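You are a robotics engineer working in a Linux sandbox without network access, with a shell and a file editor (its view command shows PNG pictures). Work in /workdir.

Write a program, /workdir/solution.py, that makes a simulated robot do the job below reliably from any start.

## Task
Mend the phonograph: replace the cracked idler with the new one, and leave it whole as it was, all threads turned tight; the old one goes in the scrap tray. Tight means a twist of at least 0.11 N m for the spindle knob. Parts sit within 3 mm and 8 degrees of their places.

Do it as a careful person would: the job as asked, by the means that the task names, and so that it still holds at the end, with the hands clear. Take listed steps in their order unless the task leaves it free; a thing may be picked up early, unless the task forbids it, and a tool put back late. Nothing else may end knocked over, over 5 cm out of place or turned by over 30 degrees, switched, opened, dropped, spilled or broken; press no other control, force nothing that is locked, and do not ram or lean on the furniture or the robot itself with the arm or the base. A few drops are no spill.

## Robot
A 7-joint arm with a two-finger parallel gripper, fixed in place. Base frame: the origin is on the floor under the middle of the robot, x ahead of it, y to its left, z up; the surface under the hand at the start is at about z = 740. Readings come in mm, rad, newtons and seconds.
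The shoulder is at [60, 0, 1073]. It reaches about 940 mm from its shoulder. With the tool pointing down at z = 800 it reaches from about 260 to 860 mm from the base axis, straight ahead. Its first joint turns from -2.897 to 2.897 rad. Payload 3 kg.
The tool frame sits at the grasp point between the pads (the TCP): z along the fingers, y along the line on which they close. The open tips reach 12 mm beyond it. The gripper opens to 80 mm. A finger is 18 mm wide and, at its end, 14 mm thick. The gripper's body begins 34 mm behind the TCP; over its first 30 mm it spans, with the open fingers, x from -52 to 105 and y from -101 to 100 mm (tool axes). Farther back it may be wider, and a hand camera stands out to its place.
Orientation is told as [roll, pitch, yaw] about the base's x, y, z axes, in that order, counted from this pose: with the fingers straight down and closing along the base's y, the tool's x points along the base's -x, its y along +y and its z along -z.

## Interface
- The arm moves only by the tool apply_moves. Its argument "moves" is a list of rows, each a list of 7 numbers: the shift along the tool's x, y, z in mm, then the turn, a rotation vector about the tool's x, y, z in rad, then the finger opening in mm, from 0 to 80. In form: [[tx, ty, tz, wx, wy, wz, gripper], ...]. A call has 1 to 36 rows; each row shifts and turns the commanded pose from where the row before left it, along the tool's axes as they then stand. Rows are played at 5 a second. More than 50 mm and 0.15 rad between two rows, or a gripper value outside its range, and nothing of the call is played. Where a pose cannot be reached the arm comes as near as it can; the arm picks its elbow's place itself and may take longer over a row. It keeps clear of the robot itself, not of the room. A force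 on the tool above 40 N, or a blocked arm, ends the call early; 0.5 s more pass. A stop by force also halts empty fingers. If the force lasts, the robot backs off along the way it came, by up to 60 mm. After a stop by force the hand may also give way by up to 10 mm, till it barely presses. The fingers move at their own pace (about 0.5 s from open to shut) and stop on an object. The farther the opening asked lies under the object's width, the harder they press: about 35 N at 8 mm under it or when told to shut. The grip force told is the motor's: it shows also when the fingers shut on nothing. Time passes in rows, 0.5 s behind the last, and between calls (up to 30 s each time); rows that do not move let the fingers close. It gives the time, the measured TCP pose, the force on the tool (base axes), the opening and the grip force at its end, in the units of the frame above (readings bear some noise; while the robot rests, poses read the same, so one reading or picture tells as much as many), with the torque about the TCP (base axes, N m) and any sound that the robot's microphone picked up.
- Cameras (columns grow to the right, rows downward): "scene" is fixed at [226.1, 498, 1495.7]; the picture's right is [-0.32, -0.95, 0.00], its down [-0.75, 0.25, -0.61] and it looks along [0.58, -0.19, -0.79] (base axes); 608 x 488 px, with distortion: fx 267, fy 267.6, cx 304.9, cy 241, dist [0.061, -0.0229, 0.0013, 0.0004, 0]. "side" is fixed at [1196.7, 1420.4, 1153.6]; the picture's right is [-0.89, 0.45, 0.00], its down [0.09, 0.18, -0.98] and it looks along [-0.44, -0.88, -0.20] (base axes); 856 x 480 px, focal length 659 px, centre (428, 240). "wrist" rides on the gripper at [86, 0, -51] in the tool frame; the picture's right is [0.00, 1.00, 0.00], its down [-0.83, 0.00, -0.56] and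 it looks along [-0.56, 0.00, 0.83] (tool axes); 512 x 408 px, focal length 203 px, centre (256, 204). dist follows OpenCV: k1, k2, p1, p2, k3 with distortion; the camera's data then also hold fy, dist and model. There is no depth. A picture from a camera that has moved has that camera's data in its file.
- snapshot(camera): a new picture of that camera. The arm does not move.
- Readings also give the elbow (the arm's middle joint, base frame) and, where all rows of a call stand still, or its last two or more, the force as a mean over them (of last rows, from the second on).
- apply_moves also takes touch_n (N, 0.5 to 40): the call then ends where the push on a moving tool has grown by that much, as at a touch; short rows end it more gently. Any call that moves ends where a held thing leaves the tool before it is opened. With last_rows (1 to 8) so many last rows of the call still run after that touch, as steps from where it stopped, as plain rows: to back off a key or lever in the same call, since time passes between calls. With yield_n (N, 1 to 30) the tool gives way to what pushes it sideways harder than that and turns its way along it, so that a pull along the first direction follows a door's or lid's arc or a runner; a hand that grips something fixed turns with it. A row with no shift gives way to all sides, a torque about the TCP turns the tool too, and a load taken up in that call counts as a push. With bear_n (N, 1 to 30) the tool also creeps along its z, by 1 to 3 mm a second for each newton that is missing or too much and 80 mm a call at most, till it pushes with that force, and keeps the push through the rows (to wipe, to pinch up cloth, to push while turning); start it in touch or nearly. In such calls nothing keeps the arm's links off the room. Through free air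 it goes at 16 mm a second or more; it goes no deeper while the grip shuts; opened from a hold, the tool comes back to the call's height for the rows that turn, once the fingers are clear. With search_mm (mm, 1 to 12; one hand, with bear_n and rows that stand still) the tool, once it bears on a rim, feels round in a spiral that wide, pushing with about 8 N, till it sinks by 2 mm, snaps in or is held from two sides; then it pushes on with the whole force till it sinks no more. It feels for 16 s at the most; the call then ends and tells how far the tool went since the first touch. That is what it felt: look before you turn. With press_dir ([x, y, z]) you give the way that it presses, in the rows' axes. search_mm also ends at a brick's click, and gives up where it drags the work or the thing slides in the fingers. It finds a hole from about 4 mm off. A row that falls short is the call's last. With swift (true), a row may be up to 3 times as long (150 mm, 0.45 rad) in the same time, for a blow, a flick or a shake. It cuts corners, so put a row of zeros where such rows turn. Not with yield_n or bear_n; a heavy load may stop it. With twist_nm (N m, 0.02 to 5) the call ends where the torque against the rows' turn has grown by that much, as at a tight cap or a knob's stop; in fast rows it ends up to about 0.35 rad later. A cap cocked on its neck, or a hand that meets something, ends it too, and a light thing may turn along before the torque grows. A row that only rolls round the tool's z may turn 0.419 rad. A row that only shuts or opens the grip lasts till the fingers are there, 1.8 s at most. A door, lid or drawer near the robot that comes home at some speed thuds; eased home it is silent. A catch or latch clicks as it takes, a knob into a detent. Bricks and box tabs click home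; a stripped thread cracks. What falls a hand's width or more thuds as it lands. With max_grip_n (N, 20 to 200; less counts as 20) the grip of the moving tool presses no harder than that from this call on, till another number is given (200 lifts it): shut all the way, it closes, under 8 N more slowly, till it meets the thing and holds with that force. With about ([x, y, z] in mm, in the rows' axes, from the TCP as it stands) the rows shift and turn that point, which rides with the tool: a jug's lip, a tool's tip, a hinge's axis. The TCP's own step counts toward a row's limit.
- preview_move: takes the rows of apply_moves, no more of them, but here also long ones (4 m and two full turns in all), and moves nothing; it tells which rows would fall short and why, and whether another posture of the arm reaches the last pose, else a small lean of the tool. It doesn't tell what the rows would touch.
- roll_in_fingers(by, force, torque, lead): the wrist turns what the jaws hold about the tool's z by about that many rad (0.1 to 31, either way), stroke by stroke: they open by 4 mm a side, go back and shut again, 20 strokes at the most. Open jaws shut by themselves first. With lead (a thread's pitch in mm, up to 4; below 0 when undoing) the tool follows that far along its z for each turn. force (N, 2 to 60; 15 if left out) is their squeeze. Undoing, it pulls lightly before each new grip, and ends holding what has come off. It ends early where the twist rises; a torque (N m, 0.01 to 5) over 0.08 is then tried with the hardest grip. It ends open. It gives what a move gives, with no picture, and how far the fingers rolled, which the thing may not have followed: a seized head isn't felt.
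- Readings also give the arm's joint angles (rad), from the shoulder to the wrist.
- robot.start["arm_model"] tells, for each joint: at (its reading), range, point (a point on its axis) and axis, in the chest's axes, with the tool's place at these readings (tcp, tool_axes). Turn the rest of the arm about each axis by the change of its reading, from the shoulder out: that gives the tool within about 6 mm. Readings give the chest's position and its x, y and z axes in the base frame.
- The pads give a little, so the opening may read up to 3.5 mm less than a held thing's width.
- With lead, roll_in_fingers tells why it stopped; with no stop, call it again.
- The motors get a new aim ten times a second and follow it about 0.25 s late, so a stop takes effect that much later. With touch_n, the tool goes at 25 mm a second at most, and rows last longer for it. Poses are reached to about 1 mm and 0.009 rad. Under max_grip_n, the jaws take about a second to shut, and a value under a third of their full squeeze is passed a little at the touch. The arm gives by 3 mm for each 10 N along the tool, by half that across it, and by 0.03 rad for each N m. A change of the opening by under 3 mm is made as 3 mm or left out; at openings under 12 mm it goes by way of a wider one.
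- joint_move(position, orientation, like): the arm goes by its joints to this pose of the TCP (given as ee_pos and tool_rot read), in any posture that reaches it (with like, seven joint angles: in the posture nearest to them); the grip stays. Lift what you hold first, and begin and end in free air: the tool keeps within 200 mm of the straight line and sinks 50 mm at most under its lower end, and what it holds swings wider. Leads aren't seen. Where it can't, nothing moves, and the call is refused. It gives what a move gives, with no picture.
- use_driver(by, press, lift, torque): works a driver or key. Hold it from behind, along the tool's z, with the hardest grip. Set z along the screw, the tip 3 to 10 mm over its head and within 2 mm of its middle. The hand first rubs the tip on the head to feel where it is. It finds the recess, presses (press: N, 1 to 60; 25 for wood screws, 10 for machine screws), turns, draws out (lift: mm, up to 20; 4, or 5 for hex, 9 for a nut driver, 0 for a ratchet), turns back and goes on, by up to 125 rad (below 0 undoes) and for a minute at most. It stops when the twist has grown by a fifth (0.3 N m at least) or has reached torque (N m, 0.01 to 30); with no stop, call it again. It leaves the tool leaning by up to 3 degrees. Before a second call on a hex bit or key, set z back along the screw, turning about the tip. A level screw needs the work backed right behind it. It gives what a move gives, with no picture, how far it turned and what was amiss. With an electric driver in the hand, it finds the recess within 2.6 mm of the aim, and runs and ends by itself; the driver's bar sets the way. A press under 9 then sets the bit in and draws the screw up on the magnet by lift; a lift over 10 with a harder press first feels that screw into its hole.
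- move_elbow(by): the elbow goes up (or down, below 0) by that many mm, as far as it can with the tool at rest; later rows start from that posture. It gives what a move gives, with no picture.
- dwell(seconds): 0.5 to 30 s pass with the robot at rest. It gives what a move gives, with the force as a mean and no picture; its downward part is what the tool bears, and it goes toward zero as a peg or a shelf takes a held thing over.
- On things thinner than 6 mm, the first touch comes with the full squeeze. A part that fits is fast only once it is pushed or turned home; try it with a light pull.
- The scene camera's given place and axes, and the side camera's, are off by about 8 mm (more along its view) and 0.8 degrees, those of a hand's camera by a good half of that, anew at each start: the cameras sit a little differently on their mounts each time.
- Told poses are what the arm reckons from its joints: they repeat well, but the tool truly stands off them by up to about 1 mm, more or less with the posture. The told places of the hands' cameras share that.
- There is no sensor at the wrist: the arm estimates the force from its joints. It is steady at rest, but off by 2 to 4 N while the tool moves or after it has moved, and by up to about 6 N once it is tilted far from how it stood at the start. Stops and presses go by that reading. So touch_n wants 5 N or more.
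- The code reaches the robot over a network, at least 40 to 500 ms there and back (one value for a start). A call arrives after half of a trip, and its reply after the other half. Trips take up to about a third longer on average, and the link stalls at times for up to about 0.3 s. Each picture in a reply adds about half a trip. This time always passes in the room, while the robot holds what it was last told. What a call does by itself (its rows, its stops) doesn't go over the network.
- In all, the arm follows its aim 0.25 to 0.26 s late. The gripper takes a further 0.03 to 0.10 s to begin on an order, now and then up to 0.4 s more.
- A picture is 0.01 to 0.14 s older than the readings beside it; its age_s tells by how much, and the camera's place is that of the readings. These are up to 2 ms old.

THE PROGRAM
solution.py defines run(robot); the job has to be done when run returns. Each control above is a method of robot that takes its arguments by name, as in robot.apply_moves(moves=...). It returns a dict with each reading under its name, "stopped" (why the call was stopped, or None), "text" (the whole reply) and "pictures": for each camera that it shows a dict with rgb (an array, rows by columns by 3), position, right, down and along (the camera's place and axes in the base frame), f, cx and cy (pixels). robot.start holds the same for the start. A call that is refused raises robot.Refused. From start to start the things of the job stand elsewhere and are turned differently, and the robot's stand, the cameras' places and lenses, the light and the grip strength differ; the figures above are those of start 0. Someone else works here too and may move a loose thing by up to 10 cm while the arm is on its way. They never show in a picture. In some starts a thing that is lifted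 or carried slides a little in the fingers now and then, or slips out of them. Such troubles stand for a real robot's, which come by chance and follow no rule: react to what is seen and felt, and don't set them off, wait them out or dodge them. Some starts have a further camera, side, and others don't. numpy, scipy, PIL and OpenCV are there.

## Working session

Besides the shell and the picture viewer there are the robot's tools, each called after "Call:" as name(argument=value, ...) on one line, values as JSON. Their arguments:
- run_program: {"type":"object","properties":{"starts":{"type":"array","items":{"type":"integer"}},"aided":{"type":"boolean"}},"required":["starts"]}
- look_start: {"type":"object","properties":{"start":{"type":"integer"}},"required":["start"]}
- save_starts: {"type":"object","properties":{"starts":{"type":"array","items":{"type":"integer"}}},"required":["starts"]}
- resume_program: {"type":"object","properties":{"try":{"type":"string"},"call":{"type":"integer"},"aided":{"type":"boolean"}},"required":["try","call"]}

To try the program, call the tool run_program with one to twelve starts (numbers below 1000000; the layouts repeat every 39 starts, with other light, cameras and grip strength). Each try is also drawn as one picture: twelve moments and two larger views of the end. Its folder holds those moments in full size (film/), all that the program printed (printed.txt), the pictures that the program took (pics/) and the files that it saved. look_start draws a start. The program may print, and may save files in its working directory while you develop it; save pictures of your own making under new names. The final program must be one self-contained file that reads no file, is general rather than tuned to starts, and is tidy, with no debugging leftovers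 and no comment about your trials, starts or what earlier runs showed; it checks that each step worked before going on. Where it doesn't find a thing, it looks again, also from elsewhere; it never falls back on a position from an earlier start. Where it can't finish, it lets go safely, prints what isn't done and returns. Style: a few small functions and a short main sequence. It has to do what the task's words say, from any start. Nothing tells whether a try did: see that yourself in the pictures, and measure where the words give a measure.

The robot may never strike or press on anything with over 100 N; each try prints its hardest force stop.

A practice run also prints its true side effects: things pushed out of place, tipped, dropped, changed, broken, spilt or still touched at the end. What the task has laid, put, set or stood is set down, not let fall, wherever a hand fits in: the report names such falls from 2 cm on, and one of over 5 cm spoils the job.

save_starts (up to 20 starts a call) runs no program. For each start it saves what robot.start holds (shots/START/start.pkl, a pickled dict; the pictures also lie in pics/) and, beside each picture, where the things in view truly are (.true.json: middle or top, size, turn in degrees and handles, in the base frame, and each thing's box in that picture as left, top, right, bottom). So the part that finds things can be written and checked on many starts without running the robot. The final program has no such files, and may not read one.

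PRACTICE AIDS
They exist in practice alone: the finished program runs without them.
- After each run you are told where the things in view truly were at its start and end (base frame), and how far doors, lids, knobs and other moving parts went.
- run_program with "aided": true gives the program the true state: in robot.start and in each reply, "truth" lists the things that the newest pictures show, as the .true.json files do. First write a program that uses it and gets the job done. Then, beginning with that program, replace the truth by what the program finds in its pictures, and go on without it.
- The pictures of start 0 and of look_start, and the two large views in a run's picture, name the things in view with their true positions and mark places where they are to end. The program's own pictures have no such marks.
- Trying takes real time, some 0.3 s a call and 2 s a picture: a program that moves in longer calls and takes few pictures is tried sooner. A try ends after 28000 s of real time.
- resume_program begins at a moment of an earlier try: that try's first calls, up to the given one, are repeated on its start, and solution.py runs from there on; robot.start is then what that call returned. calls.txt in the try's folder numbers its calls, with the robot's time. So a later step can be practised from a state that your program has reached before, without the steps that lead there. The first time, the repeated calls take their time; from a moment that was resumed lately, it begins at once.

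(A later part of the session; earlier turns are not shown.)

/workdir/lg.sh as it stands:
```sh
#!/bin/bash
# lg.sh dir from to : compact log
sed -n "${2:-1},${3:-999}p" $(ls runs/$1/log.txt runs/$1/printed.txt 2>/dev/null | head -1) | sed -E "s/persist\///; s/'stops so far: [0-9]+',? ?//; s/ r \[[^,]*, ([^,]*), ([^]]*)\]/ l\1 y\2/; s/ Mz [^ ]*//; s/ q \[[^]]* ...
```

Call:
run_program(starts=[2037,2038,2039,2040,2041,2044,2047,2048,2053,2056,2060,2061])

```text
start 2037: the program ran to its end; ended at 468 s after 273 calls; force stops 0; side effects: none; picture: runs/060_start2037/film.png
truly, at the start (base frame, mm): phonograph case middle [622.0, 291.0, 797.0], turned 84.0 degrees; new idler middle [667.0, 485.0, 753.0], turned 90.0 degrees; phonograph platter middle [613.0, 252.0, 814.0], turned 84.0 degrees; spindle knob middle [613.0, 252.0, 844.0], turned 84.0 degrees; scrap tray top [597.0, 605.0, 753.0], turned 90.0 degrees; phonograph leaflet middle [372.0, 275.0, 873.0], turned 90.0 degrees; project board middle [637.0, 275.0, 744.0], turned 90.0 degrees; scrap tray middle [597.0, 605.0, 761.0], turned 90.0 degrees
truly, at the end (base frame, mm): phonograph case middle [622.0, 291.0, 797.0], turned 84.0 degrees; new idler middle [659.0, 290.0, 797.0], turned 159.0 degrees; phonograph platter middle [613.0, 253.0, 814.0], turned 84.0 degrees; spindle knob middle [613.0, 252.0, 844.0], turned -51.0 degrees; cracked idler middle [597.0, 606.0, 757.0], turned -70.0 degrees; scrap tray top [597.0, 605.0, 753.0], turned 90.0 degrees; project board middle [637.0, 275.0, 744.0], turned 90.0 degrees; phonograph leaflet middle [372.0, 275.0, 873.0], turned 90.0 degrees; scrap tray middle [597.0, 605.0, 761.0], turned 90.0 degrees
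the spindle knob does not go on its shaft; trying again
The phonograph is mended.

start 2038: the program ran to its end; ended at 428 s after 261 calls; force stops 0; side effects: none; picture: runs/060_start2038/film.png
truly, at the start (base frame, mm): phonograph case middle [709.0, 199.0, 797.0], turned 89.0 degrees; new idler middle [767.0, 385.0, 753.0], turned 90.0 degrees; phonograph platter middle [704.0, 159.0, 814.0], turned 89.0 degrees; spindle knob middle [704.0, 159.0, 844.0], turned 89.0 degrees; scrap tray top [697.0, 505.0, 753.0], turned 90.0 degrees; phonograph leaflet middle [472.0, 175.0, 873.0], turned 90.0 degrees; project board middle [737.0, 175.0, 744.0], turned 90.0 degrees
truly, at the end (base frame, mm): phonograph case middle [709.0, 199.0, 797.0], turned 89.0 degrees; new idler middle [746.0, 200.0, 797.0], turned -170.0 degrees; phonograph platter middle [703.0, 159.0, 814.0], turned 86.0 degrees; spindle knob middle [704.0, 159.0, 844.0], turned -23.0 degrees; cracked idler middle [698.0, 506.0, 757.0], turned -70.0 degrees; scrap tray top [697.0, 505.0, 753.0], turned 90.0 degrees; project board middle [737.0, 175.0, 744.0], turned 90.0 degrees; phonograph leaflet middle [472.0, 175.0, 873.0], turned 90.0 degrees; scrap tray middle [697.0, 505.0, 761.0], turned 90.0 degrees
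the knob has to be taken with the hand upright; trying again
The phonograph is mended.

start 2039: the program ran to its end; ended at 479 s after 241 calls; force stops 0; side effects: none; picture: runs/060_start2039/film.png
truly, at the start (base frame, mm): phonograph case middle [737.0, 75.0, 797.0], turned 90.0 degrees; new idler middle [767.0, 285.0, 753.0], turned 90.0 degrees; phonograph platter middle [732.0, 35.0, 814.0], turned 90.0 degrees; spindle knob middle [732.0, 35.0, 844.0], turned 90.0 degrees; scrap tray top [697.0, 405.0, 753.0], turned 90.0 degrees
truly, at the end (base frame, mm): phonograph case middle [737.0, 74.0, 797.0], turned 90.0 degrees; new idler middle [774.0, 76.0, 797.0], turned 168.0 degrees; phonograph platter middle [732.0, 34.0, 814.0], turned -33.0 degrees; spindle knob middle [732.0, 34.0, 844.0], turned -37.0 degrees; cracked idler middle [698.0, 404.0, 757.0], turned -135.0 degrees; scrap tray top [697.0, 405.0, 753.0], turned 90.0 degrees; project board middle [737.0, 75.0, 744.0], turned 90.0 degrees; phonograph leaflet middle [472.0, 75.0, 873.0], turned 90.0 degrees; scrap tray middle [697.0, 405.0, 761.0], turned 90.0 degrees
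The phonograph is mended.

start 2040: the program ran to its end; ended at 491 s after 258 calls; force stops 0; side effects: none; picture: runs/060_start2040/film.png
truly, at the start (base frame, mm): phonograph case middle [610.0, 174.0, 797.0], turned 88.0 degrees; new idler middle [667.0, 385.0, 753.0], turned 90.0 degrees; phonograph platter middle [603.0, 134.0, 814.0], turned 88.0 degrees; spindle knob middle [603.0, 134.0, 844.0], turned 88.0 degrees; scrap tray top [597.0, 505.0, 753.0], turned 90.0 degrees; phonograph leaflet middle [372.0, 175.0, 873.0], turned 90.0 degrees; project board middle [637.0, 175.0, 744.0], turned 90.0 degrees; scrap tray middle [597.0, 505.0, 761.0], turned 90.0 degrees
truly, at the end (base frame, mm): phonograph case middle [610.0, 174.0, 797.0], turned 88.0 degrees; new idler middle [646.0, 174.0, 797.0], turned 178.0 degrees; phonograph platter middle [604.0, 133.0, 814.0], turned 86.0 degrees; spindle knob middle [603.0, 134.0, 844.0], turned -33.0 degrees; cracked idler middle [596.0, 504.0, 757.0], turned 111.0 degrees; scrap tray top [597.0, 505.0, 753.0], turned 90.0 degrees; project board middle [637.0, 175.0, 744.0], turned 90.0 degrees; phonograph leaflet middle [372.0, 175.0, 873.0], turned 90.0 degrees; scrap tray middle [597.0, 505.0, 761.0], turned 90.0 degrees
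the new idler slipped out of the fingers; trying again
The phonograph is mended.

start 2041: the program ran to its end; ended at 454 s after 236 calls; force stops 0; side effects: none; picture: runs/060_start2041/film.png
truly, at the start (base frame, mm): phonograph case middle [739.0, 130.0, 797.0], turned 89.0 degrees; new idler middle [767.0, 335.0, 753.0], turned 90.0 degrees; phonograph platter middle [733.0, 90.0, 814.0], turned 89.0 degrees; spindle knob middle [733.0, 90.0, 844.0], turned 89.0 degrees; scrap tray top [697.0, 455.0, 753.0], turned 90.0 degrees; phonograph leaflet middle [472.0, 125.0, 873.0], turned 90.0 degrees
truly, at the end (base frame, mm): phonograph case middle [738.0, 130.0, 797.0], turned 89.0 degrees; new idler middle [775.0, 131.0, 797.0], turned 171.0 degrees; phonograph platter middle [733.0, 91.0, 814.0], turned 89.0 degrees; spindle knob middle [732.0, 90.0, 844.0], turned -33.0 degrees; cracked idler middle [697.0, 454.0, 757.0], turned 49.0 degrees; scrap tray top [697.0, 455.0, 753.0], turned 90.0 degrees; project board middle [737.0, 125.0, 744.0], turned 90.0 degrees; phonograph leaflet middle [472.0, 125.0, 873.0], turned 90.0 degrees; scrap tray middle [697.0, 455.0, 761.0], turned 90.0 degrees
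The phonograph is mended.

start 2044: the program ran to its end; ended at 468 s after 243 calls; force stops 0; side effects: none; picture: runs/060_start2044/film.png
truly, at the start (base frame, mm): phonograph case middle [741.0, 170.0, 797.0], turned 90.0 degrees; new idler middle [770.0, 380.0, 753.0], turned 90.0 degrees; phonograph platter middle [736.0, 130.0, 814.0], turned 90.0 degrees; spindle knob middle [736.0, 130.0, 844.0], turned 90.0 degrees; scrap tray top [699.0, 499.0, 753.0], turned 90.0 degrees; phonograph leaflet middle [472.0, 175.0, 873.0], turned 90.0 degrees
truly, at the end (base frame, mm): phonograph case middle [741.0, 169.0, 797.0], turned 90.0 degrees; new idler middle [778.0, 171.0, 797.0], turned -121.0 degrees; phonograph platter middle [736.0, 129.0, 814.0], turned 90.0 degrees; spindle knob middle [736.0, 129.0, 844.0], turned -32.0 degrees; cracked idler middle [700.0, 499.0, 757.0], turned -69.0 degrees; scrap tray top [699.0, 499.0, 753.0], turned 90.0 degrees; project board middle [741.0, 170.0, 744.0], turned 90.0 degrees; phonograph leaflet middle [472.0, 175.0, 873.0], turned 90.0 degrees; scrap tray middle [699.0, 499.0, 761.0], turned 90.0 degrees
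The phonograph is mended.

start 2047: the program ran to its end; ended at 530 s after 247 calls; force stops 0; side effects: none; picture: runs/060_start2047/film.png
truly, at the start (base frame, mm): phonograph case middle [718.0, 128.0, 797.0], turned 87.0 degrees; new idler middle [767.0, 335.0, 753.0], turned 90.0 degrees; phonograph platter middle [711.0, 88.0, 814.0], turned 87.0 degrees; spindle knob middle [711.0, 88.0, 844.0], turned 87.0 degrees; scrap tray top [697.0, 455.0, 753.0], turned 90.0 degrees; phonograph leaflet middle [472.0, 125.0, 873.0], turned 90.0 degrees
truly, at the end (base frame, mm): phonograph case middle [717.0, 128.0, 797.0], turned 87.0 degrees; new idler middle [754.0, 128.0, 797.0], turned 172.0 degrees; phonograph platter middle [710.0, 89.0, 814.0], turned 80.0 degrees; spindle knob middle [710.0, 88.0, 844.0], turned -33.0 degrees; cracked idler middle [696.0, 456.0, 757.0], turned -139.0 degrees; scrap tray top [697.0, 455.0, 753.0], turned 90.0 degrees; project board middle [737.0, 125.0, 744.0], turned 90.0 degrees; phonograph leaflet middle [472.0, 125.0, 873.0], turned 90.0 degrees; scrap tray middle [697.0, 455.0, 761.0], turned 90.0 degrees
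The phonograph is mended.

start 2048: the program ran to its end; ended at 465 s after 250 calls; force stops 0; side effects: none; picture: runs/060_start2048/film.png
truly, at the start (base frame, mm): phonograph case middle [816.0, 69.0, 797.0], turned 90.0 degrees; new idler middle [817.0, 285.0, 753.0], turned 90.0 degrees; phonograph platter middle [811.0, 29.0, 814.0], turned 90.0 degrees; spindle knob middle [811.0, 29.0, 844.0], turned 90.0 degrees; scrap tray top [747.0, 405.0, 753.0], turned 90.0 degrees; phonograph leaflet middle [522.0, 75.0, 873.0], turned 90.0 degrees
truly, at the end (base frame, mm): phonograph case middle [816.0, 69.0, 797.0], turned 90.0 degrees; new idler middle [853.0, 71.0, 797.0], turned 61.0 degrees; phonograph platter middle [811.0, 29.0, 814.0], turned 89.0 degrees; spindle knob middle [811.0, 29.0, 844.0], turned -33.0 degrees; cracked idler middle [748.0, 406.0, 757.0], turned 125.0 degrees; scrap tray top [747.0, 405.0, 753.0], turned 90.0 degrees; project board middle [787.0, 75.0, 744.0], turned 90.0 degrees; phonograph leaflet middle [522.0, 75.0, 873.0], turned 90.0 degrees; scrap tray middle [747.0, 405.0, 761.0], turned 90.0 degrees; red t-shirt middle [564.0, -186.0, 626.0], its own corners (two of the hem, then the upper outer ends) [[632.0, -184.0, 597.0], [573.0, -188.0, 596.0], [531.0, -88.0, 596.0], [618.0, -260.0, 596.0]], the middle of its top edge [463.0, -176.0, 597.0], 20% lying open
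The phonograph is mended.

start 2053: the program ran to its end; ended at 398 s after 240 calls; force stops 0; side effects: none; picture: runs/060_start2053/film.png
truly, at the start (base frame, mm): phonograph case middle [658.0, 182.0, 797.0], turned 89.0 degrees; new idler middle [667.0, 385.0, 753.0], turned 90.0 degrees; phonograph platter middle [652.0, 142.0, 814.0], turned 89.0 degrees; spindle knob middle [652.0, 142.0, 844.0], turned 89.0 degrees; scrap tray top [597.0, 505.0, 753.0], turned 90.0 degrees; phonograph leaflet middle [372.0, 175.0, 873.0], turned 90.0 degrees; project board middle [637.0, 175.0, 744.0], turned 90.0 degrees
truly, at the end (base frame, mm): phonograph case middle [658.0, 182.0, 797.0], turned 89.0 degrees; new idler middle [695.0, 183.0, 797.0], turned -179.0 degrees; phonograph platter middle [653.0, 142.0, 814.0], turned 85.0 degrees; spindle knob middle [652.0, 142.0, 844.0], turned -26.0 degrees; cracked idler middle [596.0, 506.0, 757.0], turned -139.0 degrees; scrap tray top [597.0, 505.0, 753.0], turned 90.0 degrees; project board middle [637.0, 175.0, 744.0], turned 90.0 degrees; phonograph leaflet middle [372.0, 175.0, 873.0], turned 90.0 degrees; scrap tray middle [597.0, 505.0, 761.0], turned 90.0 degrees
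The phonograph is mended.

start 2056: the program ran to its end; ended at 569 s after 320 calls; force stops 0; side effects: none; picture: runs/060_start2056/film.png
truly, at the start (base frame, mm): phonograph case middle [679.0, 141.0, 797.0], turned 97.0 degrees; new idler middle [717.0, 335.0, 753.0], turned 90.0 degrees; phonograph platter middle [679.0, 100.0, 814.0], turned 97.0 degrees; spindle knob middle [679.0, 100.0, 844.0], turned 97.0 degrees; scrap tray top [647.0, 455.0, 753.0], turned 90.0 degrees; phonograph leaflet middle [422.0, 125.0, 873.0], turned 90.0 degrees
truly, at the end (base frame, mm): phonograph case middle [679.0, 140.0, 797.0], turned 97.0 degrees; new idler middle [716.0, 147.0, 797.0], turned 176.0 degrees; phonograph platter middle [679.0, 100.0, 814.0], turned -171.0 degrees; spindle knob middle [679.0, 100.0, 844.0], turned -105.0 degrees; cracked idler middle [647.0, 454.0, 757.0], turned -126.0 degrees; scrap tray top [647.0, 455.0, 753.0], turned 90.0 degrees; project board middle [687.0, 125.0, 744.0], turned 90.0 degrees; phonograph leaflet middle [422.0, 125.0, 873.0], turned 90.0 degrees; scrap tray middle [647.0, 455.0, 761.0], turned 90.0 degrees
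the platter slipped out of the fingers; trying again
the platter does not go on its shaft; trying again
The phonograph is mended.

start 2060: the program ran to its end; ended at 409 s after 241 calls; force stops 0; side effects: none; picture: runs/060_start2060/film.png
truly, at the start (base frame, mm): phonograph case middle [604.0, 127.0, 797.0], turned 92.0 degrees; new idler middle [667.0, 335.0, 753.0], turned 90.0 degrees; phonograph platter middle [600.0, 87.0, 814.0], turned 92.0 degrees; spindle knob middle [600.0, 87.0, 844.0], turned 92.0 degrees; scrap tray top [597.0, 455.0, 753.0], turned 90.0 degrees; phonograph leaflet middle [372.0, 125.0, 873.0], turned 90.0 degrees
truly, at the end (base frame, mm): phonograph case middle [603.0, 127.0, 797.0], turned 91.0 degrees; new idler middle [640.0, 130.0, 797.0], turned 170.0 degrees; phonograph platter middle [600.0, 86.0, 814.0], turned 91.0 degrees; spindle knob middle [599.0, 87.0, 844.0], turned -32.0 degrees; cracked idler middle [597.0, 453.0, 757.0], turned 114.0 degrees; scrap tray top [597.0, 455.0, 753.0], turned 90.0 degrees; project board middle [637.0, 125.0, 744.0], turned 90.0 degrees; phonograph leaflet middle [372.0, 125.0, 873.0], turned 90.0 degrees; scrap tray middle [597.0, 455.0, 761.0], turned 90.0 degrees
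The phonograph is mended.

start 2061: the program ran to its end; ended at 408 s after 243 calls; force stops 0; side effects: none; picture: runs/060_start2061/film.png
truly, at the start (base frame, mm): phonograph case middle [664.0, 296.0, 797.0], turned 88.0 degrees; new idler middle [667.0, 485.0, 753.0], turned 90.0 degrees; phonograph platter middle [658.0, 256.0, 814.0], turned 88.0 degrees; spindle knob middle [658.0, 256.0, 844.0], turned 88.0 degrees; scrap tray top [597.0, 605.0, 753.0], turned 90.0 degrees; phonograph leaflet middle [372.0, 275.0, 873.0], turned 90.0 degrees
truly, at the end (base frame, mm): phonograph case middle [664.0, 296.0, 797.0], turned 88.0 degrees; new idler middle [701.0, 297.0, 797.0], turned 164.0 degrees; phonograph platter middle [658.0, 256.0, 814.0], turned 89.0 degrees; spindle knob middle [658.0, 256.0, 844.0], turned -32.0 degrees; cracked idler middle [598.0, 607.0, 757.0], turned -72.0 degrees; scrap tray top [597.0, 605.0, 753.0], turned 90.0 degrees; project board middle [637.0, 275.0, 744.0], turned 90.0 degrees; phonograph leaflet middle [372.0, 275.0, 873.0], turned 90.0 degrees; scrap tray middle [597.0, 605.0, 761.0], turned 90.0 degrees
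The phonograph is mended.
```

```bash
cd /workdir && for r in 059_start2035 060_start2037; do awk '$1>=158 && $1<=196 {printf "%s:%.1f%s ", $1, $2-p, ($4=="apply_moves"?"":"["$4"]")} {p=$2}' runs/$r/calls.txt; echo; done; n=$(grep -n "screw_on/take/approach/inspect" runs/043_start1017/log.txt | head -1 | cut -d: -f1); ./lg.sh 043_start1017 $n $((n+14)) 130
```

```text
158:1.0 159:1.4 160:1.4 161:1.6 162:1.0 163:2.6 164:2.9 165:1.2 166:5.3 167:1.1 168:0.8 169:0.1[snapshot] 170:2.2 171:1.0 172:1.6 173:0.1[snapshot] 174:1.8 175:1.4 176:1.1 177:1.0 178:2.7 179:2.0 180:1.2 181:1.7 182:1.2 183:3.9 184:1.4 185:1.1 186:1.1 187:2.0 188:1.2 189:2.7 190:1.8 191:1.1 192:1.4 193:0.8 194:1.9 195:0.1[snapshot] 196:2.1 
158:1.2 159:1.0 160:0.1[snapshot] 161:1.2 162:2.0 163:1.1 164:0.1[snapshot] 165:0.9 166:1.2 167:1.5 168:1.5 169:1.0 170:2.7 171:2.8 172:1.4 173:5.4 174:1.0 175:0.8 176:0.1[snapshot] 177:1.9 178:1.0 179:1.6 180:0.2[snapshot] 181:1.3 182:1.3 183:3.0 184:0.1[snapshot] 185:1.8 186:1.4 187:1.1 188:1.0 189:2.7 190:2.0 191:1.2 192:1.8 193:1.1 194:8.6 195:1.4 196:1.2 
179 approach/inspect/look snapshot
180 grip/lower/feel t 338.0 p [729.8,-29.5,777.8] e [-0.1,-0.4,0.1] l0.0 y0.806 F [0.2,0.2,1.4] w 37.4 0.1 el 1237 
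181 grip/lower/feel t 339.6 p [730.1,-29.0,765.6] e [0.2,0.1,-0.1] l0.0 y0.806 F [0.8,1.0,1.6] w 37.4 0.0 el 1230 
182 grip/grip/stay t 340.8 p [730.0,-29.0,765.5] e [0.1,0.1,-0.2] l0.0 y0.806 F [0.8,0.92,1.47] w 26.4 41.7 el 1230 
183 take/lift/pull t 342.0 p [729.8,-28.7,781.5] e [-0.1,0.4,-0.2] l0.0 y0.806 F [-1.2,-0.6,0.9] w 26.4 42.0 el 1239 
184 pass_over/rise/move t 344.7 p [729.7,-28.8,874.2] e [-0.2,0.3,-0.6] l0.0 y0.806 F [0.0,-0.6,0.8] w 26.4 41.6 el 1286 
185 travel/pass_over/move t 346.9 p [729.5,140.5,874.8] e [0.6,-0.5,-0.0] l0.002 y0.208 F [0.3,-0.9,2.4] w 26.4 42.7 el 1276 
186 travel/lower/feel t 348.3 p [729.2,142.0,868.8] e [0.3,1.0,0.1] l0.002 y0.21 F [-0.6,-1.0,1.3] w 26.4 41.8 el 1274 
187 slip_on/lower/feel t 350.3 p [728.4,141.1,859.0] e [-0.5,0.1,11.9] l0.002 y0.21 F [-0.3,-0.3,2.0] w 26.4 41.6 el 1270 ['TOUCH'
188 slip_on/lower/feel t 351.6 p [728.4,141.1,859.0] e [-0.5,0.1,11.9] l0.002 y0.21 F [-0.3,-0.3,2.8] w 26.4 41.7 el 1270 ['TOUCH'
189 screw_on/roll {'bear_n': 5} t 353.8 p [728.9,141.6,858.6] e [0.0,0.6,-0.4] l0.001 y-1.803 F [-0.2,2.7,4.1] w 26.4 42.0 el 1263
190 release/grip/stay t 354.8 p [728.6,140.5,857.1] e [-0.3,-0.5,-1.9] l0.001 y-1.796 F [-0.61,0.78,2.05] w 37.4 0.1 el 1264 
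191 confirm/rise/move t 355.8 p [728.1,141.7,892.4] e [-0.8,0.7,-1.6] l0.002 y-1.792 F [0.5,-0.3,0.8] w 37.4 0.1 el 1279 
192 confirm/inspect/look snapshot
193 turn_knob/grip/stay t 357.3 p [728.8,141.0,892.5] e [0.2,-0.2,-1.0] l0.002 y-1.794 F [0.59,0.38,1.29] w 37.4 0.1 el 1279 
```

View /workdir/runs/060_start2056/film.png

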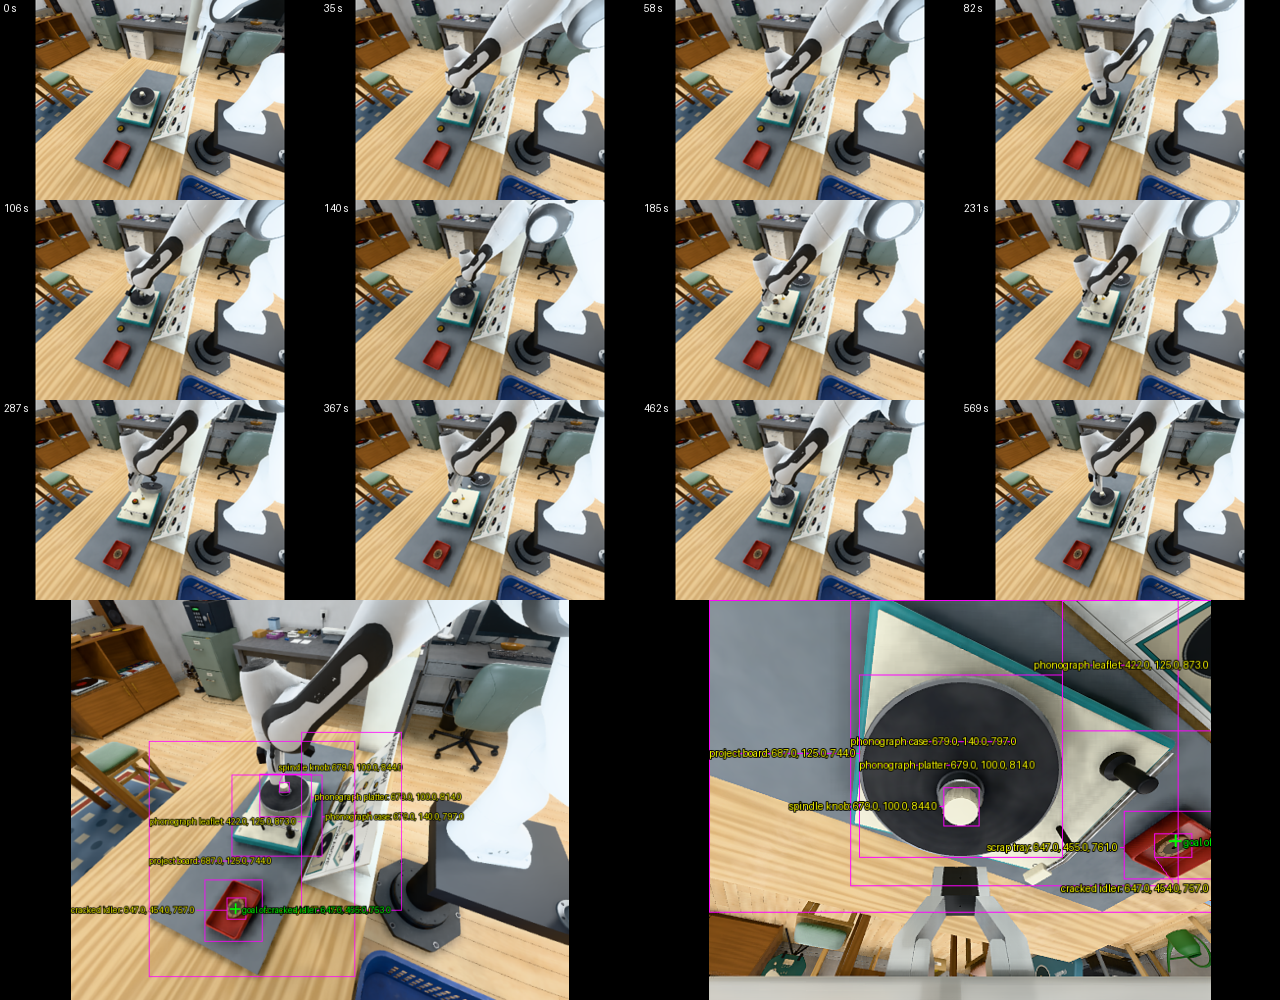

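```bash
cd /workdir && md5sum solution.py runs/059_start2025/solution.py runs/060_start2061/solution.py && cat runs/059_*/printed.txt runs/060_*/printed.txt | sort | uniq -c && tail -22 solution.py
```

```text
7ede1220b0aa5259d4b7a7ba648093ae  solution.py
7ede1220b0aa5259d4b7a7ba648093ae  runs/059_start2025/solution.py
7ede1220b0aa5259d4b7a7ba648093ae  runs/060_start2061/solution.py
     24 The phonograph is mended.
      1 the knob has to be taken with the hand upright; trying again
      3 the new idler slipped out of the fingers; trying again
      1 the platter does not go on its shaft; trying again
      1 the platter slipped out of the fingers; trying again
      2 the spindle knob does not go on its shaft; trying again
    raise Trouble


def run(robot):
    hands = Hands(robot)
    steps = [("find the phonograph, the tray and the new idler", survey),
             ("unscrew the knob", put_aside, KNOB),
             ("lift off the platter", put_aside, PLATTER),
             ("pull off the cap", put_aside, CAP),
             ("put the cracked idler in the scrap tray", scrap, OLD_IDLER),
             ("fit the new idler", put_on, NEW_IDLER),
             ("press the cap home", press_on, CAP),
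             ("put the platter back", put_on, PLATTER),
             ("screw the knob on tight", screw_on, KNOB)]
    for index, (_, *step) in enumerate(steps):
        try:
            persist(hands, *step)
        except Trouble:
            print("Not done: " + "; ".join(name for name, *_ in steps[index:]) + ".")
            return
    hands.let_go()
    print("The phonograph is mended.")
```

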